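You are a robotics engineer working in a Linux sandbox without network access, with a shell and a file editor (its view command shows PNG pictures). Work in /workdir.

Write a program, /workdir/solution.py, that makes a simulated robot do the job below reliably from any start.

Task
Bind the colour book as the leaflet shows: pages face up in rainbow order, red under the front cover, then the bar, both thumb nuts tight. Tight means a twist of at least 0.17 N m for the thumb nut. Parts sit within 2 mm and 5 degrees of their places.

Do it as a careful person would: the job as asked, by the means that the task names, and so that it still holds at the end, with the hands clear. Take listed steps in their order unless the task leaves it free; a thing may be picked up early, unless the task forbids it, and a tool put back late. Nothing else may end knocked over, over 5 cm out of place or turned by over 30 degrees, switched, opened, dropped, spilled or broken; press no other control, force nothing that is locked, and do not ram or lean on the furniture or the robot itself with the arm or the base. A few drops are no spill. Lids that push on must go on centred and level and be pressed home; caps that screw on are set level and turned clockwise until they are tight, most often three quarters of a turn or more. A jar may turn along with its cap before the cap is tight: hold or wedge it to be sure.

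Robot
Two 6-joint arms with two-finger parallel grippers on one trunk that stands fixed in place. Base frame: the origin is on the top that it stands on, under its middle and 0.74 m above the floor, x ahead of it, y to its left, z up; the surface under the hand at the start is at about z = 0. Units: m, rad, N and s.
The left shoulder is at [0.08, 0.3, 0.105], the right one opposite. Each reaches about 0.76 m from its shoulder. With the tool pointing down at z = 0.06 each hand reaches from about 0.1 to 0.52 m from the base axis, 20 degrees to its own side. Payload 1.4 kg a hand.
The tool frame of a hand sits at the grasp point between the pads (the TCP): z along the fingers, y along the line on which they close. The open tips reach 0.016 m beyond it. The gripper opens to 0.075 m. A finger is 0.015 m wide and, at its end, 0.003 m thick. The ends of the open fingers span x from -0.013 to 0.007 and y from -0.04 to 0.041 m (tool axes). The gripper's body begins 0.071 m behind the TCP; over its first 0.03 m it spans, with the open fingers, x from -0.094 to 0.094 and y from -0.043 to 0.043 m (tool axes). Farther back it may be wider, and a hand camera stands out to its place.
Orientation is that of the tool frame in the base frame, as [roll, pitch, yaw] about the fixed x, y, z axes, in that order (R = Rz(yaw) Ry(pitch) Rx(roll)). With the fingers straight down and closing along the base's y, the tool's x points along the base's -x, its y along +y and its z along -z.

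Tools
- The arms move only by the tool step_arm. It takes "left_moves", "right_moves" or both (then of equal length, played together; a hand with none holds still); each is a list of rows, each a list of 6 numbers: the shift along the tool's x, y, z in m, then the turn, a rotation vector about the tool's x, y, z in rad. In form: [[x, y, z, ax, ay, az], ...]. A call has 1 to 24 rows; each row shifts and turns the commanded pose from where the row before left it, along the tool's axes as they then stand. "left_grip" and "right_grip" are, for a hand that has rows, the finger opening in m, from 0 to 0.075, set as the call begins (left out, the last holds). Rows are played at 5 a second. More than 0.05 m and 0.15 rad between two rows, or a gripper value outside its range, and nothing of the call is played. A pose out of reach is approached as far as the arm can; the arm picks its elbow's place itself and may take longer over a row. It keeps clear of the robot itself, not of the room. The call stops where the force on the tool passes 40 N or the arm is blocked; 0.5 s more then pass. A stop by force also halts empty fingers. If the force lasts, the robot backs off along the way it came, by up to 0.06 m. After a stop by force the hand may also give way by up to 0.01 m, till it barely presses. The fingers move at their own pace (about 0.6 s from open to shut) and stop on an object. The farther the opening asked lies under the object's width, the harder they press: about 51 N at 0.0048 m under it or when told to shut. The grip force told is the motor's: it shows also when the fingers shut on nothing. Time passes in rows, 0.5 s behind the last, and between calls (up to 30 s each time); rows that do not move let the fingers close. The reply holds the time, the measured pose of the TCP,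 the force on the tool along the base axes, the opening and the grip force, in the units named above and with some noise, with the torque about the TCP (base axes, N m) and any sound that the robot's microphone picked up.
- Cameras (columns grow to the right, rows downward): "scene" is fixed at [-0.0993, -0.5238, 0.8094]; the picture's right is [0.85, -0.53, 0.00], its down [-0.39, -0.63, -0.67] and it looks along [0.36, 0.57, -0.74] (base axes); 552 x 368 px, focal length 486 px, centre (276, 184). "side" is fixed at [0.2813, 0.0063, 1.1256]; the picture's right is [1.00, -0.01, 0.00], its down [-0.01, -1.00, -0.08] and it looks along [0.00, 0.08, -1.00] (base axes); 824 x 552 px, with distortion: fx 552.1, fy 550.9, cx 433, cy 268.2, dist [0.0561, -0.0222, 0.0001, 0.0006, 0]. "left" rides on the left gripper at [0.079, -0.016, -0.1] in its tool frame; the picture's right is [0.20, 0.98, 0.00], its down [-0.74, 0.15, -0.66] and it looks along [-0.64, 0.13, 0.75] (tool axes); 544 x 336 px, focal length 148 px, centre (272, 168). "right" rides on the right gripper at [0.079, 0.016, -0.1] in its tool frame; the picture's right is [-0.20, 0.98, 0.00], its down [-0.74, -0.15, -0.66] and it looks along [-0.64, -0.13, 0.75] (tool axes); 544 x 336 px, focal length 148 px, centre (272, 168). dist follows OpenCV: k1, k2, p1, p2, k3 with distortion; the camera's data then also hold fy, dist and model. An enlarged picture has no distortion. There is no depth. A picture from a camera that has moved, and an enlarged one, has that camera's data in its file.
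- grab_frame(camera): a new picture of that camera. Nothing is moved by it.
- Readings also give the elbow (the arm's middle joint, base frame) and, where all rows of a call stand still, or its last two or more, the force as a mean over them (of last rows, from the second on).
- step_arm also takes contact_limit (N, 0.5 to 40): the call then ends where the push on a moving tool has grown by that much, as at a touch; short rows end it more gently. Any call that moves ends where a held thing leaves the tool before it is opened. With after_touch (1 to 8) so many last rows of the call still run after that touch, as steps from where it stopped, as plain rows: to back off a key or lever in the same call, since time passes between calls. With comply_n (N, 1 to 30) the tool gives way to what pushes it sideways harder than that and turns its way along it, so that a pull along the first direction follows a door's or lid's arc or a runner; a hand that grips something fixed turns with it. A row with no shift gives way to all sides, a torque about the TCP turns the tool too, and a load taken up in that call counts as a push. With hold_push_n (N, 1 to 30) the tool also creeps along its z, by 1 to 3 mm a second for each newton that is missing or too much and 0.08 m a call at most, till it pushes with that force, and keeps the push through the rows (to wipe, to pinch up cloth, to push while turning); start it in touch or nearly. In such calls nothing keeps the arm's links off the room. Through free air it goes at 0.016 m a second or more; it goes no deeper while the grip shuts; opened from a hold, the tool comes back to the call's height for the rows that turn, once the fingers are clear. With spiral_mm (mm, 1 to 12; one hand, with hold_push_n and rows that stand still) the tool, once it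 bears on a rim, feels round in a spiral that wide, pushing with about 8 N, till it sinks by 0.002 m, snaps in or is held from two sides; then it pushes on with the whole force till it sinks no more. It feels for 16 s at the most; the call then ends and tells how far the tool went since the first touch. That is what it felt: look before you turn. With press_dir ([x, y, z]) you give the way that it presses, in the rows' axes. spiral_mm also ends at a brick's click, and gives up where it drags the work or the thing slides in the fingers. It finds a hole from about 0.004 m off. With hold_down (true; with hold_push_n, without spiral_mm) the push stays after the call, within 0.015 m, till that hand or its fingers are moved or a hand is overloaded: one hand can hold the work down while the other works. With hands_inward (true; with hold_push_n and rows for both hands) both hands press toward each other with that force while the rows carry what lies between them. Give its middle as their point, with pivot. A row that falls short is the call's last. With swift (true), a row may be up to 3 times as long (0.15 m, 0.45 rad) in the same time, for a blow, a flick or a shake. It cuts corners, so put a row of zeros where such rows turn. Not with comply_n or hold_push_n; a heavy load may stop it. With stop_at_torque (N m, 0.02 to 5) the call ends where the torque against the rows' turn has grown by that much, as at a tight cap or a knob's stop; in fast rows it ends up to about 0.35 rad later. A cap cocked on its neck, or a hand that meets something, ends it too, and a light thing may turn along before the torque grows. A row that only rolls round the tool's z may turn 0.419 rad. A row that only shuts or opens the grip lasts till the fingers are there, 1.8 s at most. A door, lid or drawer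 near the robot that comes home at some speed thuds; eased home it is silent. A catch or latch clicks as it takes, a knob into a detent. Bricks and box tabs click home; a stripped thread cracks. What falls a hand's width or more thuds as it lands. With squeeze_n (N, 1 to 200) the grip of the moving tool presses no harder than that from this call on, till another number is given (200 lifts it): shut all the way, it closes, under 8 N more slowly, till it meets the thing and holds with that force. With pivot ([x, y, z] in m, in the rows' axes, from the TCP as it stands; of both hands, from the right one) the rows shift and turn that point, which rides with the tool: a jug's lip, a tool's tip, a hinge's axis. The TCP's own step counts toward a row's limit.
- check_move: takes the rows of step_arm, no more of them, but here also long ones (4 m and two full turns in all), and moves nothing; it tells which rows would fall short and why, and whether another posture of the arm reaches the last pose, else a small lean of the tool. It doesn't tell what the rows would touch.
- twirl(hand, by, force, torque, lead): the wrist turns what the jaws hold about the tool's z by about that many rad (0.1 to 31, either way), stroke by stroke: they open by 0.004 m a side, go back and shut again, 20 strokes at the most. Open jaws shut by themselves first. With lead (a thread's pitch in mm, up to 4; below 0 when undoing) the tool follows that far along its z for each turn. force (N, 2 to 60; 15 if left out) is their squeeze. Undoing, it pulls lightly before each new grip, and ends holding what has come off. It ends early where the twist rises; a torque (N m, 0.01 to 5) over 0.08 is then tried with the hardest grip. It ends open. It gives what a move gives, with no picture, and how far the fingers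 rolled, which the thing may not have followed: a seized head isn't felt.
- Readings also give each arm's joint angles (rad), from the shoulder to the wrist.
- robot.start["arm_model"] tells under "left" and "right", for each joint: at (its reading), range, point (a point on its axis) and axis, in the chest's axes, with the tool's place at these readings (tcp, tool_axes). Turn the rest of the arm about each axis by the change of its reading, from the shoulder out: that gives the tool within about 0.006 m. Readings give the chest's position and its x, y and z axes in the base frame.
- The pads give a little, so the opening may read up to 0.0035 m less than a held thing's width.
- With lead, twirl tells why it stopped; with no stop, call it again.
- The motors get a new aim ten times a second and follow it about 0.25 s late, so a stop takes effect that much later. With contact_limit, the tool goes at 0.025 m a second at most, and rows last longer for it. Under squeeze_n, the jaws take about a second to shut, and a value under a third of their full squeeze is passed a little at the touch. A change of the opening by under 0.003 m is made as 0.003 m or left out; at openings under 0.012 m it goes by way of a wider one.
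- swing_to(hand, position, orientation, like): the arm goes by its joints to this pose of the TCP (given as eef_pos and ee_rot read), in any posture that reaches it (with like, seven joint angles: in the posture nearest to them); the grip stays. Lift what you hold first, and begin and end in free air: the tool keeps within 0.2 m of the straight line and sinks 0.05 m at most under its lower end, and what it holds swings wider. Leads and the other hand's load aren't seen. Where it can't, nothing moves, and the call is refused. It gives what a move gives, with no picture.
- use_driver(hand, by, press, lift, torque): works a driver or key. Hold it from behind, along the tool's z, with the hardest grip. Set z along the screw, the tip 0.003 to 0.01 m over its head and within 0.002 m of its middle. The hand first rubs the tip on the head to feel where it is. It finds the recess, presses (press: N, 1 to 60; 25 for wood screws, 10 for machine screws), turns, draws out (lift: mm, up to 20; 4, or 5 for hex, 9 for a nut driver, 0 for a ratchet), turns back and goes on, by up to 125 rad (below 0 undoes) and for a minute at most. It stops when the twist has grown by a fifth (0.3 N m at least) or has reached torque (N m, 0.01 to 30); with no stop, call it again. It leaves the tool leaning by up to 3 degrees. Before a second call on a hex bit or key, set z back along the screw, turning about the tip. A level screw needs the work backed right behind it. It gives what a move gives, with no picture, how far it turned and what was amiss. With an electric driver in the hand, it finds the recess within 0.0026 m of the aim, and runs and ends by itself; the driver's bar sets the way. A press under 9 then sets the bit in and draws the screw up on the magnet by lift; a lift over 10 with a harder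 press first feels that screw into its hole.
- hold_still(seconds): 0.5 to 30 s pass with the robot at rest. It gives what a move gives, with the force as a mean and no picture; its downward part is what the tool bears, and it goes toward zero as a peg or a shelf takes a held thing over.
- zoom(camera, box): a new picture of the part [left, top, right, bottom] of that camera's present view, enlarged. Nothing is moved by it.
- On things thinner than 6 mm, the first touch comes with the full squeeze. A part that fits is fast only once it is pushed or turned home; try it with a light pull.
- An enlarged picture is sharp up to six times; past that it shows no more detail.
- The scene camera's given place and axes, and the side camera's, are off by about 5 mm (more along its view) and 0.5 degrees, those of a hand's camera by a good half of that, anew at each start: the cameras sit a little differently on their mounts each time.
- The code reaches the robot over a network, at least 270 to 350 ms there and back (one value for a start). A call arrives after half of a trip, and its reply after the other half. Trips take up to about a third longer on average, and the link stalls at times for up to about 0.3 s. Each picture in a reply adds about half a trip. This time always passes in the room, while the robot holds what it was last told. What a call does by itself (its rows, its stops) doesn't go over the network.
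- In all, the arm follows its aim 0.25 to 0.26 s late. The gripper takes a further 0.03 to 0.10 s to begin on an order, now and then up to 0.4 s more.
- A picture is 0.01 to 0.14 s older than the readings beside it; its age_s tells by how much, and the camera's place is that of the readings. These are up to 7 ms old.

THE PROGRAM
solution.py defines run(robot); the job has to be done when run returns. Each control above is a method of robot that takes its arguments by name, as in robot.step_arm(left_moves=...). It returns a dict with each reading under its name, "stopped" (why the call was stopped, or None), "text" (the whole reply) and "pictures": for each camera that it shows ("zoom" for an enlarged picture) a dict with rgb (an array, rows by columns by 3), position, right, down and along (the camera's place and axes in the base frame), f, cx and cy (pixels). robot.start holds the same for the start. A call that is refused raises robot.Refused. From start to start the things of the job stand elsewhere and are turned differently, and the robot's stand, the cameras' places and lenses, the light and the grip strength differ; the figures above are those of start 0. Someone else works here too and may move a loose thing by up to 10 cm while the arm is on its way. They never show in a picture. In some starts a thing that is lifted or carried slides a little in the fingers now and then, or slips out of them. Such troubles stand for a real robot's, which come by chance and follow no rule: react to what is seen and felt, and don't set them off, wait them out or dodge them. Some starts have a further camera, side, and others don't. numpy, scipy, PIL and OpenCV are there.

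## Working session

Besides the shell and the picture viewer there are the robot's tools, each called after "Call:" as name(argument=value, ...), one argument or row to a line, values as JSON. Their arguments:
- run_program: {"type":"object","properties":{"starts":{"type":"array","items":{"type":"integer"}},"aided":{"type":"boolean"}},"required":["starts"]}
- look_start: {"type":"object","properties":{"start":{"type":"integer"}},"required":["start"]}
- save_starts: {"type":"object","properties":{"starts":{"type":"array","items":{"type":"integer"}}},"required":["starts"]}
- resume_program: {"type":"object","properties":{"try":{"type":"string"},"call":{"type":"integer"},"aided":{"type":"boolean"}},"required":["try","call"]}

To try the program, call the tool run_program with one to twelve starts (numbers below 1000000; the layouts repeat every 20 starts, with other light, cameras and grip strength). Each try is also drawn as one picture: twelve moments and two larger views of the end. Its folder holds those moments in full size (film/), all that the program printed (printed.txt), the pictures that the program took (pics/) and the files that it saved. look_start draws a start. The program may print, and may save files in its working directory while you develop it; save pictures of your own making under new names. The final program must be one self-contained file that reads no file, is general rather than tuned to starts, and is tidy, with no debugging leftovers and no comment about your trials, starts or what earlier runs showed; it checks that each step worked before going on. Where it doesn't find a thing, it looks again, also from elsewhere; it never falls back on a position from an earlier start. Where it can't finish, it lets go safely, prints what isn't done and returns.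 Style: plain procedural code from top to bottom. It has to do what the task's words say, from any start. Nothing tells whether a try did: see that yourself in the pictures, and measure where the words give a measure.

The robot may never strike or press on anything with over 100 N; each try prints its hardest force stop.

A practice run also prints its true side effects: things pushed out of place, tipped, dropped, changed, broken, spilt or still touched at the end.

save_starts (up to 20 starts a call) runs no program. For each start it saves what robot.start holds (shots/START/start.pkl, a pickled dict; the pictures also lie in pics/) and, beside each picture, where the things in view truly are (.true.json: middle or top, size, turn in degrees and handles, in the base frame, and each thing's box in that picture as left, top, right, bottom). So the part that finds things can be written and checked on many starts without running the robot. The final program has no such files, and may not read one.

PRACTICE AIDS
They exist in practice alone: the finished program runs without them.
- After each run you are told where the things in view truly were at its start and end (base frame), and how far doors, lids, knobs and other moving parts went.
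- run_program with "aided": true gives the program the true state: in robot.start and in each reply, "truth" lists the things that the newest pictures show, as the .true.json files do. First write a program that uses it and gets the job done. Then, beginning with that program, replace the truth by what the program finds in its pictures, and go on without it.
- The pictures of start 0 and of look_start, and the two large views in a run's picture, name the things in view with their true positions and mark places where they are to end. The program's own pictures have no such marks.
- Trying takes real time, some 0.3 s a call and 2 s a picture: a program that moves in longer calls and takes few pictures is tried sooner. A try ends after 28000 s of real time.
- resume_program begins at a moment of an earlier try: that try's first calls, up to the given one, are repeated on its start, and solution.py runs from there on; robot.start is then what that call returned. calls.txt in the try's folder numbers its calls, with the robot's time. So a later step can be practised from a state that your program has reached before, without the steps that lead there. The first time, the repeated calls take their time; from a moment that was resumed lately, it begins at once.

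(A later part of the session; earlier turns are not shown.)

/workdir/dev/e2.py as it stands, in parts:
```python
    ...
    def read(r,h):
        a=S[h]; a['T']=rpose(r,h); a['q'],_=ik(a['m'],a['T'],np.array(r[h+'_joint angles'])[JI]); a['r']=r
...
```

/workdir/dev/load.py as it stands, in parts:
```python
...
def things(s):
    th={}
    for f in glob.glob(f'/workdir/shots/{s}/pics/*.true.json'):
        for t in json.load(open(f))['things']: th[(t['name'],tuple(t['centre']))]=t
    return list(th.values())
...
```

```bash
cd /workdir; cat dev/hand.py; cat dev/trace.py
```

```text
# ---------------------------------------------------------------- taking and putting down

def lowest_finger(T, width):
    return apply(T, np.vstack(finger_outline(width)))[:, 2].min()


def choose_grasp(arm, kind, part, goal, most_lean):
    """A pose of the tool on a part, in its frame, that the arm reaches both where it is and at its goal; or None."""
    for lean in np.arange(0, most_lean + 1, 5) * DEG:
        tool = pointing_down(lean)
        tool = shift(z=-GRIP_DEPTH[kind] - lowest_finger(tool, 0)) @ tool
        grasps = [way_round @ tool for way_round in (symmetries(kind) if kind == 'nut' else symmetries('bar'))]
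        for room, i in sorted((-room_at(arm, part @ grasp), i) for i, grasp in enumerate(grasps)):
            if -room > 0.1 and any(room_at(arm, goal @ end @ grasps[i]) > 0.1 for end in symmetries(kind)):
                return grasps[i]
    return None


def turn_to_suit(arm, goal):
    """Takes a symmetric load to be turned so that the arm has the most room at a goal."""
    load = arm['load']
    load['pose'] = max((load['pose'] @ end for end in symmetries(load['kind'])),
                       key=lambda held: room_at(arm, goal @ inv(held)))


def holding(arm):
    """Whether the load is still between the fingers."""
    if arm['load'] is not None and abs(arm['width'] - SIZE[arm['load']['kind']][1] + MM) > 0.004:
        arm['load'] = None
    return arm['load'] is not None


def load_of(arm):
    return tool_of(arm) @ arm['load']['pose']


def check_load(arm, more=np.zeros((0, 3))):
    """Measures how the load sits in the hand. Gives the view, or None if the load is gone or can't be made out."""
    if not holding(arm):
        return None
    load = arm['load']
    view = look(arm, np.vstack([solid_of(load['kind'], load_of(arm)), more]))
    for spread in (NEAR, NEAR * [4, 1, 2, 2, 6, 2]):
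        fit = measure(view, load['kind'], view['tool'] @ load['pose'], spread, turnable=False)
        if sound(fit):
            load['pose'] = inv(view['tool']) @ fit['pose']
            return view
    return None


def opening_for(arm, kind):
    return {arm['hand'] + '_grip': min(OPEN, SIZE[kind][1] + 0.025)}


def take(arm, kind, part, tool):
    """With the hand just over a pose, comes down to it and shuts the fingers. Tells whether they hold the part."""
    short = tool_of(arm)[2, 3] - tool[2, 3]
    if short > 1.2 * MM:
        lower_shoulder(arm, min(short, (4 if kind == 'nut' else 2) * MM))
    grip(arm, 0, 5, squeeze_n=SQUEEZE[kind])
    arm['load'] = dict(kind=kind, pose=inv(tool) @ part)
    return holding(arm)


def pick(arm, world, name, grasp):
    """Looks at a part once more, takes it and lifts it. A part that isn't there is struck from the world."""
    kind = kind_of(name)
    for _ in range(3):
        part = world[name]
        if not travel(arm, shift(z=HOVER) @ part @ grasp, **opening_for(arm, kind)):
            return False
        fit = inspect(arm, kind, part, ROUGH)
        if not (sound(fit) and is_part(fit, world, name)):
            strike(world, name, part)
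            return False
        world[name] = resting(fit['pose'])
        if norm(gap(world[name], part) * [1, 1, 1, 0.1, 0.1, 0.1]) < 0.012:
            break
    else:
        return False
    move(arm, world[name] @ grasp, step=0.012, learn=False)
    if take(arm, kind, world[name], world[name] @ grasp):
        rise(arm)
    if check_load(arm) is None:
        set_back(arm, world[name])
        return False
    return True


def let_go(arm):
    """Opens the fingers and draws them up."""
    width = OPEN if arm['load'] is None else min(OPEN, SIZE[arm['load']['kind']][1] + 0.016)
    arm['load'] = None
    grip(arm, width)
    rise(arm)


def set_back(arm, place):
    """Puts the load down, if there is one, so that neither it nor the fingers go lower than its underside there."""
    if holding(arm):
        turn_to_suit(arm, place)
        tool = place @ inv(arm['load']['pose'])
        floor = place[2, 3] - SIZE[arm['load']['kind']][2]
        travel(arm, shift(z=max(0, floor - lowest_finger(tool, arm['width'])) + 0.5 * MM) @ tool, learn=False)
    let_go(arm)


def clearance(points, T, low, high):
    """How far some points stay outside a rectangle."""
    xy = apply(inv(T), points)[:, :2]
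    return np.maximum(np.subtract(low, xy), xy - high).max(1).min()


def free_spots(world, name):
    """Places for a part on the bare table between the arms, the better ones first."""
    kind = kind_of(name)
    length, width, height = SIZE[kind]
    ground = np.array([[x, y, 0] for x in np.linspace(-length / 2, length / 2, 7) for y in (-width / 2, width / 2)]
                      + [[0, -0.042, 0], [0, 0.042, 0]])
    hand = np.array([[x, y, 0] for x in (-0.125, -0.06, 0, 0.095) for y in (-0.045, 0, 0.045)])
    taken = [(T, (-0.165, -0.042), (0.085, 0.042)) for T in world['boards']]
    for other in LAYERS + NUTS + ['book']:
        if other in world and other != name:
            half = np.array(SIZE['back cover' if other == 'book' else kind_of(other)][:2]) / 2
            taken.append((world[other], -half, half))
    spots = []
    for x in np.arange(0.15, 0.3, 0.015):
        for y in np.arange(-0.06, 0.14, 0.015):
            for yaw in [0.0] if kind == 'nut' else np.arange(-90, 91, 15) * DEG:
                spot = level([x, y, height], yaw)
                room = min([clearance(apply(spot, ground), *zone) for zone in taken]
                           + [norm(apply(spot, hand)[:, :2], axis=1).min() - 0.05])
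                if room > 0.005:
                    spots.append((min(room, 0.025) - 0.01 * abs(yaw) - 0.01 * abs(y - 0.04), spot))
    return [spot for _, spot in sorted(spots, key=lambda entry: -entry[0])]


def relay(arms, world, name, arm, goal):
    """Moves a part to a free spot from which an arm can take it to its goal."""
    kind = kind_of(name)
    spots = free_spots(world, name)[:150]
    for helper in sorted(arms, key=lambda other: distance(tool_of(other, other['zero']), world[name])):
        if choose_grasp(helper, kind, world[name], world[name], 25) is None:
            continue
        for spot in spots:
            grasp = choose_grasp(helper, kind, world[name], spot, 25)
            if grasp is not None and choose_grasp(arm, kind, spot, goal, 10 * (kind != 'nut')) is not None:
                make_way(arms, helper)
                if pick(helper, world, name, grasp):
                    set_back(helper, spot)
                    world[name] = spot
                return True
    return False


def fetch(arms, world, name, arm, goal):
    """Gets a part into an arm's hand, with a grasp that reaches its goal."""
    kind = kind_of(name)
    for _ in range(8):
        if name not in world and not find(arms, world, name):
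            return False
        grasp = choose_grasp(arm, kind, world[name], goal, 10 * (kind != 'nut'))
        if grasp is None:
            if not relay(arms, world, name, arm, goal):
                return False
            continue
        make_way(arms, arm)
        if pick(arm, world, name, grasp):
            return True
    return False


def back_off(arm, world, name):
    """Draws the hand up after a step that failed. A part that it has lost is struck from the world."""
    if holding(arm):
        rise(arm)
    if not holding(arm):
        strike(world, name, tool_of(arm))
        let_go(arm)


# ---------------------------------------------------------------- threading parts on the posts

def mouths_of(arm):
    """Where the load's holes open on its underside."""
    kind = arm['load']['kind']
    return apply(load_of(arm), holes(kind) - [0, 0, SIZE[kind][2]])


def tool_over(arm, book, height, post=0):
    """The tool's pose that holds the load on the posts' axes, its underside at some height over the back cover."""
    return seat(book, arm['load']['kind'], height, post) @ inv(arm['load']['pose'])


def book_under(arm, book):
    """The pose of the book as the load on its posts tells it."""
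    return level([*mouths_of(arm).mean(0)[:2], book[2, 3]], yaw_of(load_of(arm))) @ shift(y=-HOLE_Y)


def sight_posts(arm, world):
    """Holds the load beside the posts and measures both. A book that isn't there is struck from the world."""
    load = arm['load']
    for _ in range(4):
        held, book = load['pose'].copy(), world['book']
        beside = shift(*-ASIDE[load['kind']] * book[:3, 1]) @ tool_over(arm, book, POST_LENGTH + 0.004)
        travel(arm, shift(*-0.015 * book[:3, 1]) @ shift(z=0.008) @ beside, beside)
        view = check_load(arm, tips_of(book))
        if view is None:
            return False
        if norm(gap(load['pose'], held) * [1, 1, 1, 0.05, 0.05, 0.05]) > 0.002:
            continue
        fit = measure_posts(past_load(arm, view), book, np.array([2.5 * MM, 2.5 * MM, 0.8 * MM, 0.003, 0.003, 0.005]))
        if max(fit['found']) < 0.5:
            strike(world, 'book', book)
            return False
        note_book(world, fit['pose'])
        if distance(world['book'], book) < 0.003:
            return True
    return False


def tip_through_hole(arm, book):
    """The book's pose, corrected by where the nearer post's tip shows through its hole."""
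    near = norm(tips_of(book) - camera_at(arm), axis=1).argmin()
    view = through_hole(look(arm, mouths_of(arm)[[near]]), arm['load']['kind'], load_of(arm), near)
    fit = measure_posts(view, book, np.array([1.5 * MM, 1.5 * MM, 0, 0, 0, 0]), [near])
    return fit['pose'] if fit['found'][near] > 0.7 else book


def tips_in_holes(arm, book):
    """The book's pose by the tips that stand in the load's holes; None unless both do."""
    kind, tips = arm['load']['kind'], tips_of(book)
    showing = (tips - mouths_of(arm))[:, 2].min() - SIZE[kind][2]
    view = check_load(arm)
    if view is None:
        return None
    spread = np.array([0.8 * MM, 0.8 * MM, 0.2 * MM, 0.002, 0.002, 0.01])
    fit = measure_posts(view, book_under(arm, book), spread, length=showing)
    found = upright(fit['pose'])
    return level([*found[:2, 3], book[2, 3]], yaw_of(found)) if min(fit['found']) > 0.35 else None


def dither(attempt):
    """Shifts on a widening spiral, so that no try repeats the one before."""
    return 0.3 * MM * np.sqrt(attempt) * np.array([np.cos(2.4 * attempt), np.sin(2.4 * attempt), 0])


def align(arm, book, sight, offset, posts=(0, 1)):
    """Creeps till the load's holes would meet points at an offset from the posts' tips if the shoulder lowered them.

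    Gives the book's pose as last seen, or None.
    """
    wrist, aim, way = slice(3, 4 + len(posts)), arm['q'], np.full(6, np.nan)
    for attempt in range(14):
        book = sight(arm, book)
        if book is None:
            return None
        tool, J, mouths = tool_of(arm), forward(arm, arm['q'])[1], mouths_of(arm)
        rates = np.array([(carried(tool[:3, 3], mouth) @ J)[:3] for mouth in mouths])
        slant = rates[:, :2, 1] / rates[:, 2:, 1]
        to_go = tips_of(book)[list(posts)] + offset - mouths
        miss, spare = to_go[:, :2] - slant * to_go[:, 2:], -to_go[:, 2].max() - CLEARANCE
        if norm(miss, axis=1).max() < (0.3 + 0.025 * attempt) * MM and -1.7 * MM < spare < 2 * MM:
            break
        effect = (rates[:, :2] - slant[..., None] * rates[:, 2:]).reshape(-1, 6)[:, wrist]
        change = np.zeros(6)
        change[wrist] = np.linalg.lstsq(effect, miss.ravel(), rcond=None)[0]
        shifts = np.abs(change[wrist]) * np.abs(effect).max(0)
        change[wrist] *= (shifts >= min(0.2 * MM, shifts.max())) * (spare > 0.4 * MM - CLEARANCE)
        change[1] = spare / -J[2, 1] * (not -MM < spare < 1.3 * MM)
        aim = np.where(np.sign(change) == way, aim, edge_of_friction(arm, np.sign(change)))
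        way = np.sign(change)
        aim = aim + way * np.maximum(np.abs(change), LEAST_CREEP)
        arm['way'] = np.where(way == 0, arm['way'], way)
        if not command(arm, [aim]):
            return None
    return book


def pass_rim(arm, world, book, sight, depth, tries):
    """Gets the load's holes past a rim, some depth under the posts' tips. Gives the book's pose, or None."""
    for attempt in range(tries):
        book = align(arm, book, sight, dither(attempt) - [0, 0, depth])
        if book is None:
            return None
        rim = tips_of(book)[0, 2] - depth
        if not lower_shoulder(arm, mouths_of(arm)[:, 2].max() - rim + 0.0045) or check_load(arm) is None:
            return None
        over = mouths_of(arm)[:, 2].max() - rim
        if over < -0.002:
            return book
        world['book height'] = np.clip(book[2, 3] + 0.7 * over, *SIZE['back cover'][2] + np.array([-2.5, 2.5]) * MM)
        book = shift(z=world['book height'] - book[2, 3]) @ book
    return None


def slide_on(arm, world):
    """Lowers the load over the tips, the steps under the threads and the shanks, till it is just over the stack."""
    move(arm, tool_over(arm, world['book'], POST_LENGTH + CLEARANCE + 0.5 * MM), step=0.006)
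    book = pass_rim(arm, world, world['book'], tip_through_hole, 0, 2)
    if book is None:
        return False
    book = book_under(arm, book)
    move(arm, tool_over(arm, book, POST_LENGTH - THREAD_LENGTH + CLEARANCE), step=0.004, learn=False)
    book = pass_rim(arm, world, book, tips_in_holes, THREAD_LENGTH, 6)
    if book is None:
        return False
    book, floor = book_under(arm, book), stack_height(world)
    overhang = book[2, 3] + floor - lowest_finger(tool_over(arm, book, floor), arm['width'])
    end = floor + max(0, overhang + 0.3 * MM)
    move(arm, tool_over(arm, book, end), step=0.005, learn=False)
    return check_load(arm) is not None and mouths_of(arm)[:, 2].max() < book[2, 3] + end + 0.004


def lies_on_stack(arm, world, name, book):
    """Looks whether a part has become the book's top layer, and if so enters it."""
    stacked = dict(world, stack=world['stack'] + [name])
    for back in (0, 0.03):
        if back:
            travel(arm, raised(tool_of(arm)) @ shift(-back, 0, -back))
        fits = inspect_book(arm, stacked, book, NEAR if back == 0 else ROUGH * LEVEL)
        if fits:
            world['stack'].append(name)
            world.pop(name, None)
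            note_book(world, fits[1]['pose'])
            return True
    return False


def add_layer(arms, world, name):
    """Threads a part on the posts and checks that it lies flat on the stack."""
    arm, kind = arms[0], kind_of(name)
    for _ in range(12):
        if 'book' not in world and not find([arm] if holding(arm) else arms, world, 'book'):
            return False
        goal = seat(world['book'], kind, stack_height(world))
        if not holding(arm) and not fetch(arms, world, name, arm, goal):
            return False
        turn_to_suit(arm, goal)
        if sight_posts(arm, world) and slide_on(arm, world):
            note_book(world, book_under(arm, world['book']))
            let_go(arm)
            strike(world, name, goal)
            if lies_on_stack(arm, world, name, world['book']):
                return True
        else:
            back_off(arm, world, name)
    return False


# ---- development tracing
import pickle, time
np.set_printoptions(precision=1, suppress=True, linewidth=220)
_T = dict(depth=0, clock=0, call=0, f=open('trace.txt', 'w'), pic=0)
def _say(*a): print('%4d %5.0f' % (_T['call'], _T['clock']), ' ' * _T['depth'], *a, file=_T['f'], flush=True)
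def _p(T): return '(%.1f %.1f %.1f y%.1f t%.1f)' % (*T[:3, 3] * 1e3, yaw_of(T) / DEG, tilt_of(T) / DEG)
def _s(x):
    if isinstance(x, dict):
        if 'hand' in x: return x['hand'][0].upper()
        if 'sides' in x: return 'fit[%s %s s%s h%.2f hs%s c(%.0f %.2f %.2f)]' % (x['kind'], _p(x['pose']), [round(v, 2) for v in x['sides']], x['holes'], '%.2f' % (support(x, 4, 5) or 0), *x['colour'])
        if 'found' in x: return 'posts[%s %s n%s]' % (_p(x['pose']), [round(v, 2) for v in x['found']], [int((x['clear'] & (x['numbers'] % 2 == i)).sum()) for i in (0, 1)])
        if 'rgb' in x: return 'v%s' % x.get('id')
        return ''
    if isinstance(x, np.ndarray): return _p(x) if x.shape == (4, 4) else str(x * 1e3) if x.size <= 6 and x.ndim == 1 else ''
    if isinstance(x, (list, tuple)): return '[' + ' '.join(_s(v) for v in x[:9]) + ']'
    if callable(x): return ''
    if isinstance(x, float): return '%.4f' % x
    return str(x)
def _wrap(name, enter=False, after=None, args=True):
    f = globals()[name]
    def g(*a, **k):
        text = ' '.join(_s(v) for v in a) if args else ''
        if enter: _say('>', name, text); _T['depth'] += 1
        try: r = f(*a, **k)
        finally: _T['depth'] -= enter
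        _say('<' if enter else ' ', name, '' if enter else text, '=', _s(r), after(r, *a) if after else '')
        return r
    globals()[name] = g
class _Robot:
    def __init__(s, robot): s.r = robot; s.start = robot.start; s.Refused = robot.Refused
    def __getattr__(s, n):
        def call(**k):
            r = getattr(s.r, n)(**k); _T['call'] += 1; _T['clock'] = r.get('clock', _T['clock']); _T['last'] = r
            if r.get('stopped'): _say('STOP', n, r['stopped'])
            odd = [l[:150] for l in r['text'].split('\n') if l.strip() and not l.startswith(('left_', 'right_', 'chest', 'clock', 'left joints allow', 'right joints allow', 'stopped'))]
            if odd and n not in ('zoom', 'grab_frame'): _say('TEXT', odd[:3])
            if n == 'twirl': _say('TWIRL', k, [l for l in r['text'].split('\n') if not l.startswith(('left_', 'right_', 'chest', 'clock'))])
            return r
        return call
_look = look
def look(arm, *a, **k):
    v = _look(arm, *a, **k); v['id'] = _T['call']
    ok, jpg = cv2.imencode('.jpg', v['rgb'].astype(np.uint8), [cv2.IMWRITE_JPEG_QUALITY, 97, cv2.IMWRITE_JPEG_SAMPLING_FACTOR, cv2.IMWRITE_JPEG_SAMPLING_FACTOR_444])
    with open('views.pkl', 'ab') as f:
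        pickle.dump(dict(id=v['id'], jpg=jpg, camera=v['camera'], tool=v['tool'], f=v['f'], centre=v['centre'], width=arm['width'], load=arm['load'], q=v['q'], way=v['way'], hand=arm['hand']), f)
    return v
def _truth(*names): return [(t['name'][-5:], t['centre'], t.get('yaw'), t.get('tilt')) for t in _T['last'].get('truth', []) if any(n in t['name'] for n in names)]
def _force(arm): return np.array(_T['last'].get(arm['hand'] + '_ft_force', [0, 0, 0]))
def _z(r, arm, *a): return ('z %s' % (mouths_of(arm)[:, 2] * 1e3) if arm['load'] else 'tool %s' % _p(tool_of(arm))) + ' F%s' % _force(arm)
for _n in ('survey', 'scan', 'find', 'pick', 'relay', 'fetch', 'add_layer', 'sight_posts', 'slide_on', 'pass_rim', 'inspect_book', 'set_back', 'add_nut', 'screw_down', 'set_on', 'lies_on_stack', 'back_off'):
    if _n in globals(): _wrap(_n, True)
_wrap('measure'); _wrap('measure_posts'); _wrap('set_aim')
_wrap('calibrate_mount', after=lambda r, arm: gap(arm['mount'], arm['given mount'])[:3] * 1e3)
_wrap('calibrate', after=lambda r, arm, *a: (len(arm['sightings']), (arm['errors'] * 1e3).round().astype(int).tolist()))
_wrap('name_marks', args=False, after=lambda r, arms, w: ' '.join(k + _p(v) for k, v in w.items() if isinstance(v, np.ndarray)))
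_wrap('check_load', after=lambda r, arm, *a: arm['load'] and _p(inv(pointing_down()) @ arm['load']['pose']) + ' w%.1f ' % (arm['width'] * 1e3) + _z(r, arm))
for _n in ('lower_shoulder',): _wrap(_n, after=_z)
def _m(r, arm, *a): return '' if r is None else 'M %s' % ((mouths_of(arm) - tips_of(r)[:len(mouths_of(arm))]).ravel() * 1e3)
for _n in ('tip_through_hole', 'tips_in_holes'): _wrap(_n, after=_m, args=False)
_wrap('turn_nut', args=False, after=lambda r, arm, tool, c, a, b, p: 'to %.2f press %.0f raw %.2f lag %.1f F%s %s %s' % (b, p, arm['twist'], (arm['aims'] - arm['q'])[5] * 1e3, _force(arm), _p(tool_of(arm)), _truth('bar') or ''))
_wrap('give_stroke', args=False, after=lambda r, arm, t, span: 'span %.2f h %.2f twist %.3f tight %s' % (span, t['height'] * 1e3, t['twist'], t['tight']))
_wrap('inspect_nut', args=False); _wrap('sight_tip', args=False); _wrap('clear_of_bar', args=False)
_wrap('book_by_bar', args=False, after=lambda r, arm, *a: '' if r is None or not arm['load'] else 'M %s' % (min(mouths_of(arm) - tips_of(r), key=norm) * 1e3))
_wrap('move', after=lambda r, arm, *a: (gap(tool_of(arm), a[-1]) * 1e3, _force(arm)))
_wrap('travel', after=lambda r, arm, *a: gap(tool_of(arm), a[-1]) * 1e3)
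def _keep(name):
    f = globals()[name]
    def g(arms, world, *a):
        _save(arms, world, (name,) + a)
        return f(arms, world, *a)
    globals()[name] = g
def _save(arms, world, at):
    pictures = {h: {k: (np.zeros((336, 544, 0)) if k == 'rgb' else v) for k, v in arms[0]['robot'].start['pictures'][h].items()} for h in ('left', 'right')}
    with open('states.pkl', 'ab') as f:
        pickle.dump(dict(call=_T['call'], clock=_T['clock'], arms=[{k: v for k, v in arm.items() if k not in ('robot', 'sightings')} for arm in arms], world=world, pictures=pictures, at=at), f)
    _say('STATE', at)
for _n in ('add_layer', 'add_nut'):
    if _n in globals(): _keep(_n)
_run = run
def run(robot):
    try:
        robot = _Robot(robot)
        if robot.start['clock'] < 1: return _run(robot)
        import base64, zlib
        states = pickle.loads(zlib.decompress(base64.b64decode(_STATES)))
        state = min(states, key=lambda s: abs(s['clock'] - robot.start['clock']))
        _T['call'], _T['clock'], _T['last'] = state['call'], robot.start['clock'], robot.start
        _say('RESUME', state['at'], state['clock'], list(robot.start))
        first, robot.start = robot.start, dict(robot.start, pictures=state['pictures'])
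        for arm in state['arms']:
            arm['robot'] = robot; arm.setdefault('twists', [])
            if state['at'] == 'end': take_reading(arm, first); lose_aim(arm)
        state['world'].setdefault('threads', {}); state['world'].setdefault('book height', 0.005)
        globals().get('experiment', globals().get('bind'))(state['arms'], state['world'])
    except Exception:
        import traceback; _say(traceback.format_exc()); print(traceback.format_exc()[-600:])
```

```bash
cd /workdir; ls -la /tmp/*.py /tmp/*.pkl 2>/dev/null | head -40; cat /tmp/col.py; cat dev/load.py dev/ed.py dev/embed.py dev/t.sh dev/stat.py; ls runs | tail -30; du -sh runs; nproc; free -g
```

```text
-rw-r--r-- 1 agent agent   1731 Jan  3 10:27 /tmp/a.py
-rw-r--r-- 1 agent agent    793 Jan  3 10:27 /tmp/b.py
-rw-r--r-- 1 agent agent 380341 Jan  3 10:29 /tmp/cal.pkl
-rw-r--r-- 1 agent agent  51535 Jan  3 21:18 /tmp/col.pkl
-rw-r--r-- 1 agent agent   1590 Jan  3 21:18 /tmp/col.py
-rw-r--r-- 1 agent agent    353 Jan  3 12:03 /tmp/j.py
-rw-r--r-- 1 agent agent   1315 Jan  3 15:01 /tmp/k.py
-rw-r--r-- 1 agent agent    579 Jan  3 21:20 /tmp/l.py
-rw-r--r-- 1 agent agent    888 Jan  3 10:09 /tmp/meas.py
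-rw-r--r-- 1 agent agent   4308 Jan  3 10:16 /tmp/res3.pkl
-rw-r--r-- 1 agent agent   4308 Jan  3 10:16 /tmp/res4.pkl
-rw-r--r-- 1 agent agent 240485 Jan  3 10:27 /tmp/rows.pkl
-rw-r--r-- 1 agent agent    231 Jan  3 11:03 /tmp/t.py
-rw-r--r-- 1 agent agent    616 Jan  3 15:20 /tmp/t1.py
-rw-r--r-- 1 agent agent    784 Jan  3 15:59 /tmp/t2.py
-rw-r--r-- 1 agent agent    570 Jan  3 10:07 /tmp/tab.py
-rw-r--r-- 1 agent agent    437 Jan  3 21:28 /tmp/v.py
-rw-r--r-- 1 agent agent    735 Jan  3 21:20 /tmp/z.py
import re,glob,numpy as np,pickle
D={}
for d in sorted(glob.glob('runs/026_*'))+sorted(glob.glob('runs/017_*')):
    t=open(d+'/trace.txt').read()
    nm=[l for l in t.split('\n') if 'name_marks' in l][0]
    P={m[0].strip():(float(m[1]),float(m[2])) for m in re.findall(r'((?:\w+ page)|front cover)\(([-\d.]+) ([-\d.]+)',nm)}
    cur=None
    for l in t.split('\n'):
        m=re.search(r'> add_layer \[.*?\] +(.*)',l)
        if m: cur=m[1].strip()
        m=re.search(r'measure .*= fit\[(page|front cover) \(([-\d.]+) ([-\d.]+) ([-\d.]+) .*? s\[(.*?)\] h([-\d.]+) hs([-\d.]+) c\((\d+) ([\d.]+) ([\d.]+)\)',l)
        if not m: continue
        x,y,z=map(float,m.group(2,3,4)); s=[float(v) for v in m[5].split(',') if v]
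        if len(s)<3 or s[0]<.5 or float(m[7])<.45: continue
        n=[k for k,p in P.items() if np.hypot(p[0]-x,p[1]-y)<15 and z<25]
        n=n[0] if n else cur if (x<260 and z<10 and cur in P) else None
        if n: D.setdefault(n,[]).append((d[5:],((float(m[8])+180)%360-180),float(m[9]),float(m[10])))
pickle.dump(D,open('/tmp/col.pkl','wb'))
for k,v in D.items():
    a=np.array([e[1:] for e in v]); print(k,len(a),'hue',np.percentile(a[:,0],[0,2,50,98,100]).round(),'sat',np.percentile(a[:,1],[0,2,50,98,100]).round(2),'val',np.percentile(a[:,2],[0,50,100]).round(2))
for r in sorted({e[0] for e in D['red page']}):
    print(r,' | '.join('%s %d..%d s%.2f..%.2f'%(k[:3],*(lambda a:(a[:,0].min(),a[:,0].max(),a[:,1].min(),a[:,1].max()))(np.array([e[1:] for e in D[k] if e[0]==r]))) for k in ('pink page','red page','orange page','yellow page','front cover')))
import pickle, json, glob, time
for _f in ('const','geo','vis','det','arm'): exec(open(f'/workdir/dev/{_f}.py').read())
np.set_printoptions(precision=3,suppress=True,linewidth=200)
def rpose(r,h): return pose(Rotation.from_euler('xyz',r[h+'_ee_rot']).as_matrix(),r[h+'_eef_pos'])
def draw(view,X,im=None,col=(0,255,255),k=1):
    if im is None: im=cv2.resize(view['rgb'],None,fx=k,fy=k,interpolation=cv2.INTER_CUBIC).clip(0,255).astype(np.uint8)
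    for u in (project(view,X)+.5)*k-.5:
        if np.abs(u).max()<9000: cv2.circle(im,tuple(np.round(u).astype(int).tolist()),0 if k==1 else 1,col,-1)
    return im
def sheet(ims,n,f='/tmp/a.png'):
    ims=list(ims)+[np.zeros_like(ims[0])]*(-len(ims)%n)
    cv2.imwrite(f,np.vstack([np.hstack(ims[i:i+n]) for i in range(0,len(ims),n)])[:,:,::-1])
def things(s):
    th={}
    for f in glob.glob(f'/workdir/shots/{s}/pics/*.true.json'):
        for t in json.load(open(f))['things']: th[(t['name'],tuple(t['centre']))]=t
    return list(th.values())
def start_of(s): return pickle.load(open(f'/workdir/shots/{s}/start.pkl','rb'))
def review(e,width=0.053):
    v=e['view']; p=dict(rgb=v['rgb'],f=v['f'],cx=v['centre'][0]+.5,cy=v['centre'][1]+.5)
    return make_view(p,v['camera'],v['tool'],e.get('width',width))
def crop(im,u,w,h):
    u=np.round(u).astype(int); im=np.pad(im,((h,h),(w,w),(0,0))); u=np.clip(u,0,[im.shape[1]-2*w,im.shape[0]-2*h])
    return im[u[1]:u[1]+2*h,u[0]:u[0]+2*w]
def views(run):
    out={}
    with open(f'/workdir/runs/{run}/views.pkl','rb') as f:
        while True:
            try: e=pickle.load(f)
            except EOFError: break
            out[e['id']]=e
    return out
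def view_of(e):
    rgb=cv2.imdecode(e['jpg'],1).astype(np.float32)
    return dict(make_view(dict(rgb=rgb,f=e['f'],cx=e['centre'][0]+.5,cy=e['centre'][1]+.5),e['camera'],e['tool'],e['width']),q=e['q'],way=e['way'])
def edit(p, *pairs):
    p='/workdir/dev/'+p+'.py'; s=open(p).read()
    for a,b in pairs:
        if isinstance(a,tuple):
            i=s.index(a[0]); a=s[i:s.index(a[1],i) if a[1] else None]
        assert s.count(a)==1,(p,a,s.count(a))
        s=s.replace(a,b)
    open(p,'w').write(s)
import sys,pickle,zlib,base64
out=[]
for a in sys.argv[1:]:
    run,call=a.split(':'); S=[]
    with open(f'/workdir/runs/{run}/states.pkl','rb') as f:
        while True:
            try: S.append(pickle.load(f))
            except EOFError: break
    s=min(S,key=lambda s:abs(s['call']-int(call))); print(run,s['call'],s['clock'],s['at']); out.append(s)
open('/workdir/solution.py','a').write('_STATES = %r\n'%base64.b64encode(zlib.compress(pickle.dumps(out))))
# t.sh run from to [exclude pattern] [width]
awk -v a=$2 -v b=$3 '$1>=a && $1<=b' /workdir/runs/$1/trace.txt | grep -v -E "${4:-ZZZ}" | sed 's/array//g; s/F\[0 0 0\]//; s/\([ [(-]\)0\.\([0-9]\)/\1.\2/g; s/, / /g' | tr -s ' ' | cut -c1-${5:-190}
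import sys,re,glob
for run in sys.argv[1:]:
  for d in sorted(glob.glob(f'/workdir/runs/{run}*')):
    out=[];n=0
    for l in open(d+'/trace.txt'):
        w=l.split()
        if len(w)<3: continue
        if '> add_layer' in l or '> add_nut' in l: out.append('\n %s@%s/%s:'%(re.sub(r'.*\] +','',l).split()[0],w[0],w[1]))
        elif w[2] in('tip_through_hole','tips_in_holes'): n+=1; k=w[2]=='tips_in_holes'; out+=['(blind)'] if ' None' in l else []
        elif w[2]=='lower_shoulder' and n: out.append('%s%d'%('L' if k else 'T',n)); n=0
        elif '< slide_on' in l: out.append('ok' if 'True' in l else 'FAIL'); n=0
        elif '< sight_posts' in l and 'None' in l: out.append('NOSIGHT')
        elif '> relay' in l: out.append('relay')
        elif '> find' in l: out.append('FIND')
        elif '< pick' in l and 'False' in l: out.append('NOPICK')
        elif w[2] in('STOP','SOUND'): out.append(' '.join(w[2:8]))
    print(d.split('/')[-1],' '.join(out))
014_start0
014_start11
014_start3
014_start8
015_start3
016_start3
017_start11
017_start3
017_start8
018_start3
019_start3
020_start3
021_start3
022_start3
023_start3
024_start3
025_start3
026_start20
026_start21
026_start22
026_start24
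026_start25
026_start26
026_start27
026_start28
026_start29
026_start30
026_start32
026_start33
027_start27
782M	runs
2
               total        used        free      shared  buff/cache   available
Mem:               3           0           3           0           0           3
Swap:              0           0           0
```

```bash
cd /workdir; cp /tmp/col.pkl dev/col.pkl; cat > /tmp/c2.py <<'E'
import pickle,numpy as np
D=pickle.load(open('/tmp/col.pkl','rb'))
DEG=np.pi/180
wrap=lambda a:(a+np.pi)%(2*np.pi)-np.pi
REF={'pink page': (-14, 0.44), 'purple page': (-79, 0.58), 'blue page': (-143, 0.65),'green page': (104, 0.7), 'yellow page': (44, 0.75), 'orange page': (26, 0.8),'red page': (7, 0.85), 'front cover': (35, 0.22)}
def colour_gap(a,b):
    hue=wrap((a[0]-b[0])*DEG)/(10*DEG)*min(a[1],b[1],.4)/.4
    return np.hypot(hue,(min(a[1],.6)-min(b[1],.6))/.15)
runs=sorted({e[0] for e in D['red page']})
for mode in ('ref','learn','both'):
  bad=[];n=0;worst=[]
  for r in runs:
    C={k:[v] for k,v in REF.items()}
    if mode!='ref':
        for k in D:
            seen=[e[1:] for e in D[k] if e[0]==r][:3]
            if seen:
                c=min(seen,key=lambda one:sum(colour_gap(one,o) for o in seen))
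                C[k]=[c] if mode=='learn' else C[k]+[c]
    for k in D:
        for e in D[k]:
            if e[0]!=r: continue
            n+=1; g={m:min(colour_gap(e[1:],c) for c in C[m]) for m in C}; b=min(g,key=g.get)
            worst.append(g[k]-min(g.values()))
            if b!=k: bad.append((r,k,b,e[1:],round(g[k]-g[b],2)))
  print(mode,n,len(bad)); [print('  ',b) for b in bad[:25]]
E
python3 /tmp/c2.py
```

```text
ref 1171 4
   ('026_start29', 'yellow page', 'front cover', (56.0, 0.32, 1.0), np.float64(0.77))
   ('026_start29', 'yellow page', 'front cover', (56.0, 0.32, 1.0), np.float64(0.77))
   ('026_start29', 'yellow page', 'front cover', (60.0, 0.37, 1.0), np.float64(0.43))
   ('026_start29', 'yellow page', 'front cover', (59.0, 0.37, 1.0), np.float64(0.41))
learn 1171 5
   ('026_start22', 'front cover', 'orange page', (32.0, 0.3, 0.87), np.float64(0.04))
   ('026_start22', 'front cover', 'orange page', (31.0, 0.31, 0.81), np.float64(0.16))
   ('026_start29', 'front cover', 'yellow page', (59.0, 0.17, 1.0), np.float64(0.11))
   ('026_start29', 'front cover', 'yellow page', (59.0, 0.17, 1.0), np.float64(0.11))
   ('026_start29', 'front cover', 'yellow page', (59.0, 0.16, 1.0), np.float64(0.0))
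both 1171 2
   ('026_start29', 'front cover', 'yellow page', (59.0, 0.17, 1.0), np.float64(0.06))
   ('026_start29', 'front cover', 'yellow page', (59.0, 0.17, 1.0), np.float64(0.06))
```

```bash
cd /workdir; grep -H -E "STOP|TEXT" runs/02[0-6]*/trace.txt runs/01[4-9]*/trace.txt | cut -c1-220 | head -40; python3 - <<'E'
exec(open('/workdir/dev/load.py').read())
for t in things(0): print({k:v for k,v in t.items() if k not in('box',)})
E
```

```text
runs/020_start3/trace.txt: 798  1123  STOP step_arm stopped in row 6 (right hand): the held thing left the tool; the commanded pose is now the measured one
runs/023_start3/trace.txt: 881  1310  STOP step_arm stopped in row 1 (right hand): the held thing left the tool; the commanded pose is now the measured one
runs/026_start22/trace.txt:1716  2432     STOP step_arm stopped in row 5 (right hand): the held thing left the tool; the commanded pose is now the measured one
runs/026_start32/trace.txt:1014  1671     STOP step_arm stopped in row 5 (left hand): the held thing left the tool; the commanded pose is now the measured one
{'name': 'back cover', 'centre': [0.335, 0.102, 0.024], 'size': [0.15, 0.054, 0.048], 'yaw': -90.0, 'tilt': 0, 'foot_top_z': [0.0, 0.048]}
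{'name': 'pink page', 'centre': [0.381, 0.325, 0.016], 'size': [0.15, 0.054, 0.003], 'yaw': 2.0, 'tilt': 0, 'foot_top_z': [0.014, 0.017]}
{'name': 'purple page', 'centre': [0.39, -0.311, 0.016], 'size': [0.15, 0.054, 0.003], 'yaw': 0.0, 'tilt': 0, 'foot_top_z': [0.014, 0.017]}
{'name': 'blue page', 'centre': [0.39, -0.059, 0.016], 'size': [0.15, 0.054, 0.003], 'yaw': 0.0, 'tilt': 0, 'foot_top_z': [0.014, 0.017]}
{'name': 'green page', 'centre': [0.376, 0.493, 0.016], 'size': [0.15, 0.054, 0.003], 'yaw': 2.0, 'tilt': 0, 'foot_top_z': [0.014, 0.017]}
{'name': 'yellow page', 'centre': [0.383, 0.241, 0.016], 'size': [0.15, 0.054, 0.003], 'yaw': 2.0, 'tilt': 0, 'foot_top_z': [0.014, 0.017]}
{'name': 'orange page', 'centre': [0.39, -0.227, 0.016], 'size': [0.15, 0.054, 0.003], 'yaw': 0.0, 'tilt': 0, 'foot_top_z': [0.014, 0.017]}
{'name': 'red page', 'centre': [0.378, 0.409, 0.016], 'size': [0.15, 0.054, 0.003], 'yaw': 2.0, 'tilt': 0, 'foot_top_z': [0.014, 0.017]}
{'name': 'front cover', 'centre': [0.39, -0.143, 0.016], 'size': [0.15, 0.054, 0.004], 'yaw': 0.0, 'tilt': 0, 'foot_top_z': [0.014, 0.018]}
{'name': 'binding bar', 'centre': [0.256, 0.313, 0.01], 'size': [0.15, 0.018, 0.008], 'yaw': -88.0, 'tilt': 0, 'foot_top_z': [0.006, 0.014]}
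{'name': 'thumb nut', 'centre': [0.249, -0.084, 0.012], 'size': [0.025, 0.025, 0.012], 'yaw': 60.0, 'tilt': 0, 'foot_top_z': [0.006, 0.018]}
{'name': 'thumb nut', 'centre': [0.265, -0.145, 0.012], 'size': [0.025, 0.025, 0.012], 'yaw': 180.0, 'tilt': 0, 'foot_top_z': [0.006, 0.018]}
{'name': 'left page board', 'centre': [0.34, 0.366, 0.007], 'size': [0.33, 0.25, 0.014], 'yaw': -88.0, 'tilt': 0, 'foot_top_z': [0.0, 0.014]}
{'name': 'right page board', 'centre': [0.35, -0.185, 0.007], 'size': [0.33, 0.25, 0.014], 'yaw': -90.0, 'tilt': 0, 'foot_top_z': [0.0, 0.014]}
{'name': 'colour book leaflet', 'centre': [0.599, 0.067, 0.133], 'size': [0.42, 0.193, 0.265], 'yaw': -88.0, 'tilt': 0, 'foot_top_z': [0.0, 0.265]}
{'name': 'washing basket', 'centre': [0.608, 0.48, 0.03], 'size': [0.3, 0.216, 0.06], 'yaw': -90.0, 'tilt': 0, 'foot_top_z': [0.0, 0.06]}
```

```bash
cd /workdir; sh dev/t.sh 020_start3 788 799 "measure" 170; echo; sh dev/t.sh 023_start3 872 882 "measure" 170; echo; sh dev/t.sh 026_start22 1706 1717 "measure" 170; echo; sh dev/t.sh 026_start32 1004 1015 measure 170; echo; for d in runs/026_*; do awk '/> pick .* nut/{p=1} p&&/check_load/{print FILENAME, $0; p=0}' $d/trace.txt | tr -s ' ' | sed 's/runs.026_//; s/.trace.txt//' | cut -c1-110; done
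```

```text
 790 1108 RESUME end 1107.5 ['stopped' 'text' 'clock' 'left_eef_pos' 'left_ee_rot' 'left_ft_force' 'left_ft_torque' 'left_width' 'left_gripper_force' 'left_joint angles' 
 790 1108 > fetch [L R] first nut R (342.3 -39.2 60.0 y-89.1 t0.0)
 790 1108 > pick R first nut (.0 .0 8.2 y77.1 t0.0)
 791 1109 set_aim R = None 
 792 1112 travel R (265.0 -175.0 61.2 y167.1 t0.0) = True [ .2 .2 -.7 4.4 2.8 -4.8]
 794 1115 move R (264.9 -173.4 25.5 y167.1 t0.0) = True (([ 1.3 -0. -.4 -1.5 -2.9 -4. ]) ([ 1.7 -1.3 3.8]))
 796 1120 move R (266.0 -173.7 80.0 y166.9 t0.2) = True (([-1.2 -1.2 .3 1.6 2.1 -4. ]) ([-1. .2 -5.4]))
 797 1120 check_load R = v797 (-1.2 -.4 -6.5 y103.1 t0.6) w23.2 z [61.5] 
 797 1120 < pick = True 
 797 1120 < fetch = True 
 797 1120 heading -17.241481014821854
 798 1123 travel R (343.4 -39.1 92.5 y167.8 t0.6) = False [-10.6 -30.3 -2.2 .2 -3.7 -6.8]
 798 1123 check_load R = None None
 798 1123 > inspect_book R (323.5 8.5 5.0 y-89.1 t0.0) [ 6. 6. 7. 50. 50. 60.]
 799 1123 < inspect_book = [fit[bar (349.6 12.3 37.9 y-88.0 t1.7) s[.67 .98 .99 .99] h0.16 hs0.66 c(30 .61 .84)] posts[(331.3 12.5 6.5 y-88.5 t0.4) [.83 .85] n[52 52]]] 
 799 1123 high [('g bar' [.349 .01 .033] -88.0 0) ('b nut' [.317 -.111 .007] 171.0 12) ('b nut' [.265 -.245 .012] -180.0 0)] [0 0 0]
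 799 1123 Traceback (most recent call last):

 872 1283 check_load R = v872 (-3.2 -.4 -8.6 y-93.0 t0.7) w23.6 z [40.6] 
 874 1293 move R (342.3 -39.6 61.2 y-40.7 t0.3) (342.8 -39.0 61.2 y-54.4 t0.3) (343.4 -38.6 61.2 y-68.2 t0.3) (344.2 -38.3 61.2 y-81.9 t0.3) (344.9 -38.2 61.2 y-95.7 t0.3
 874 1293 lag [-4.3 24.3 40.9 -2.3 53. 21. ] [ 5. 3.5 10.9] (346.7 -45.7 59.9 y113.5 t0.6)
 874 1293 stroke [('g bar' [.348 .004 .034] -92.0 0) ('b nut' [.265 -.175 .012] 180.0 0) ('b nut' [.346 -.044 .046] 58.0 0)] [-5. -3. 10.]
 875 1294 move R (346.7 -45.7 59.9 y113.5 t0.6) = True (([-.8 1.5 1. 3. .6 3. ]) ([-.3 .1 1.2]))
 877 1300 move R (346.4 -44.7 66.9 y113.6 t0.3) (344.4 -41.5 74.5 y137.8 t0.0) (344.4 -41.5 74.5 y162.8 t0.0) = True (([ .4 .1 .5 0. -.2 -2.5]) ([-7.5 -6.7 -2.6]))
 878 1300 GAP [-1.7 -5.8 1.1] total 20.17601281130931 yaw -91.83136898850557
 878 1300 look [('g bar' [.348 .004 .034] -92.0 0) ('b nut' [.265 -.175 .012] 180.0 0) ('b nut' [.346 -.044 .046] 58.0 0)] [0 0 0]
 880 1308 move R (340.3 -39.9 71.5 y-140.6 t0.0) (340.3 -39.9 71.5 y-83.9 t0.0) (340.3 -39.9 71.5 y-27.2 t0.0) (340.3 -39.9 59.5 y-27.2 t0.0) = True (([-1.5 1.1 -1.6 .9 5
 881 1310 check_load R = None None
 881 1310 Traceback (most recent call last):

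1707 2412 move L (365.8 29.9 80.0 y89.9 t1.6) = True (([-.6 1.1 -2.9 6.1 4.1 .3]) ([-5.6 6.7 -2.8]))
1708 2417 travel L (362.7 31.2 80.0 y-156.6 t0.0) = True [-1. -.4 -2. -.3 7.1 -1.3]
1709 2417 book_by_bar = (349.8 -18.3 5.7 y-85.6 t0.0) 
1710 2417 inspect_nut = [(365.2 30.8 49.8 y-104.9 t0.0) -.0008] 
1710 2417 < screw_down = True 
1710 2417 < add_nut = True 
1710 2417 STATE ('add_nut' 1)
1710 2417 > add_nut [L R] 1
1710 2417 > fetch [L R] second nut R (371.5 -64.8 61.0 y-85.6 t0.0)
1711 2422 travel L (295.6 410.0 120.0 y-155.0 t5.7) = True [ 3.1 1.5 4.6 7.5 -11.4 20.5]
1711 2422 > pick R second nut (.0 .0 7.7 y180.0 t0.0)
1712 2425 travel R (260.7 -171.7 60.7 y169.0 t0.0) = True [-1.2 -.2 -1.3 .4 3.6 .1]
1714 2428 move R (260.7 -172.7 25.5 y168.3 t0.0) = True (([-1.8 .1 -1.3 -.3 5.3 4.2]) ([.4 1.6 2.7]))
1716 2432 move R (259.1 -172.6 80.0 y168.6 t0.3) = False (([-.7 0. 0. 4.8 -8.2 2.1]) ([ .4 -.1 .1]))
1716 2432 check_load R = None None
1716 2432 > set_back R (260.7 -172.7 17.8 y-11.7 t0.0)

1004 1650 travel L (210.0 60.0 54.7 y25.7 t0.0) = True [-1. 2.3 -2.4 6.1 9.6 -5.5]
1005 1650 < pick = False 
1005 1650 > find [L R] second nut
1006 1653 move L (209.2 62.1 80.0 y25.3 t0.5) = True (([-.5 2.5 2. -7.9 -4.8 .1]) ([ .4 -.3 -4.2]))
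1007 1658 travel L (200.8 35.1 120.0 y125.0 t5.7) = True [-1.2 1.5 -.6 -.9 6.3 .6]
1007 1658 > scan L [nut]
1009 1658 < scan = [fit[nut (236.2 56.4 12.7 y-.0 t1.4) s[.92 .98] h0.61 hs0.99 c(55 .31 1.00)]] 
1009 1658 < find = True 
1009 1658 > pick L second nut (.0 .0 7.7 y-128.6 t0.0)
1010 1664 travel L (236.2 56.4 55.4 y-128.6 t0.0) = True [-1.2 .9 .4 .2 5.8 -7.2]
1012 1667 move L (236.2 57.1 18.8 y-128.3 t0.0) = True (([-2.6 .6 -2.5 2.1 7.3 1. ]) ([ .9 -1. 3.9]))
1014 1671 move L (234.4 57.2 80.0 y-128.3 t0.3) = False (([-1.1 .2 .1 -5.7 -2.6 -.4]) ([.9 .9 0. ]))
1014 1671 check_load L = None None
1014 1671 > set_back L (236.2 57.1 11.1 y0.3 t0.0)

start20 630 981 check_load R = v630 (-0.7 0.3 -7.1 y50.1 t0.7) w23.5 z [62.9] F[0 0 0]
start20 643 1021 check_load L = v643 (-0.6 -0.3 -7.2 y142.9 t0.3) w22.1 z [60.8] F[0 0 0]
start20 838 1456 check_load L = v838 (-1.9 -0.3 -8.1 y-65.8 t0.5) w22.1 z [57.6] F[0 0 0]
start21 571 858 check_load L = v571 (-0.3 -0.2 -6.9 y-25.5 t0.2) w23.7 z [60.3] F[0 0 0]
start21 747 1256 check_load L = v747 (-0.5 -0.3 -8.2 y0.4 t0.7) w23.7 z [58.3] F[0 0 0]
start22 1515 1980 check_load R = v1515 (1.1 -0.2 -5.8 y-0.6 t0.1) w23.1 z [62.7] F[0 0 0]
start22 1529 2015 check_load L = v1529 (0.9 -0.2 -5.5 y150.6 t0.4) w22.4 z [61.1] F[0 0 0]
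start22 1716 2432 check_load R = None None
start22 1730 2454 check_load R = v1730 (0.2 -0.2 -7.4 y-0.2 t0.7) w23.8 z [61.7] F[0 0 0]
start24 2246 2866 check_load R = v2246 (1.5 -0.4 -6.2 y-3.0 t0.2) w23.0 z [62.9] F[0 0 0]
start24 2257 2897 check_load L = v2257 (0.3 -0.0 -4.9 y152.2 t0.5) w22.3 z [61.2] F[0 0 0]
start25 1337 1708 check_load R = v1337 (0.3 -0.3 -6.0 y27.2 t0.9) w22.9 z [63.6] F[0 0 0]
start25 1350 1749 check_load L = v1350 (1.0 -0.4 -7.2 y128.6 t0.1) w23.5 z [57.7] F[0 0 0]
start26 967 1289 check_load R = v967 (-0.0 -0.2 -6.7 y-76.8 t0.3) w23.5 z [60.5] F[0 0 0]
start26 979 1322 check_load L = v979 (0.9 -0.3 -6.5 y153.8 t0.7) w23.8 z [61.8] F[0 0 0]
start26 1171 1734 check_load R = v1171 (-0.2 -0.2 -5.2 y49.2 t0.1) w23.5 z [63.7] F[0 0 0]
start27 601 920 check_load R = v601 (-0.0 0.0 -4.9 y51.0 t0.6) w23.1 z [63.] F[0 0 0]
start27 612 950 check_load L = v612 (-0.2 -0.1 -7.3 y153.5 t0.2) w22.4 z [59.6] F[0 0 0]
start27 793 1361 check_load L = v793 (1.9 -0.0 -6.9 y143.4 t0.8) w22.4 z [52.5] F[0 0 0]
start28 569 897 check_load R = v569 (-0.3 0.2 -6.8 y51.6 t0.3) w23.8 z [61.6] F[0 0 0]
start28 579 922 check_load L = v579 (-1.7 -0.1 -5.8 y-60.4 t0.9) w22.0 z [62.5] F[0 0 0]
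start28 776 1351 check_load L = v776 (-1.2 -0.1 -8.4 y170.0 t0.5) w22.0 z [58.5] F[0 0 0]
start29 632 980 check_load R = v632 (-1.9 -0.2 -6.9 y50.8 t0.6) w23.6 z [63.2] F[0 0 0]
start29 643 1010 check_load L = v643 (1.5 -0.3 -7.5 y153.0 t0.1) w23.2 z [62.4] F[0 0 0]
start29 840 1460 check_load L = v840 (-0.2 -0.4 -6.6 y-51.5 t0.6) w23.8 z [60.5] F[0 0 0]
start32 802 1183 check_load L = v802 (0.2 0.0 -5.6 y-28.6 t1.7) w22.2 z [62.3] F[0 0 0]
start32 996 1619 check_load R = v996 (-1.5 0.4 -5.8 y27.6 t0.9) w23.1 z [63.5] F[0 0 0]
start32 1014 1671 check_load L = None None
start33 504 792 check_load L = v504 (-0.9 -0.3 -7.5 y169.8 t0.8) w21.9 z [57.9] F[0 0 0]
start33 677 1186 check_load R = v677 (1.2 -0.3 -7.2 y-100.6 t0.6) w22.2 z [59.8] F[0 0 0]
start33 689 1220 check_load L = v689 (1.5 -0.4 -7.1 y140.3 t1.6) w22.5 z [61.6] F[0 0 0]
```

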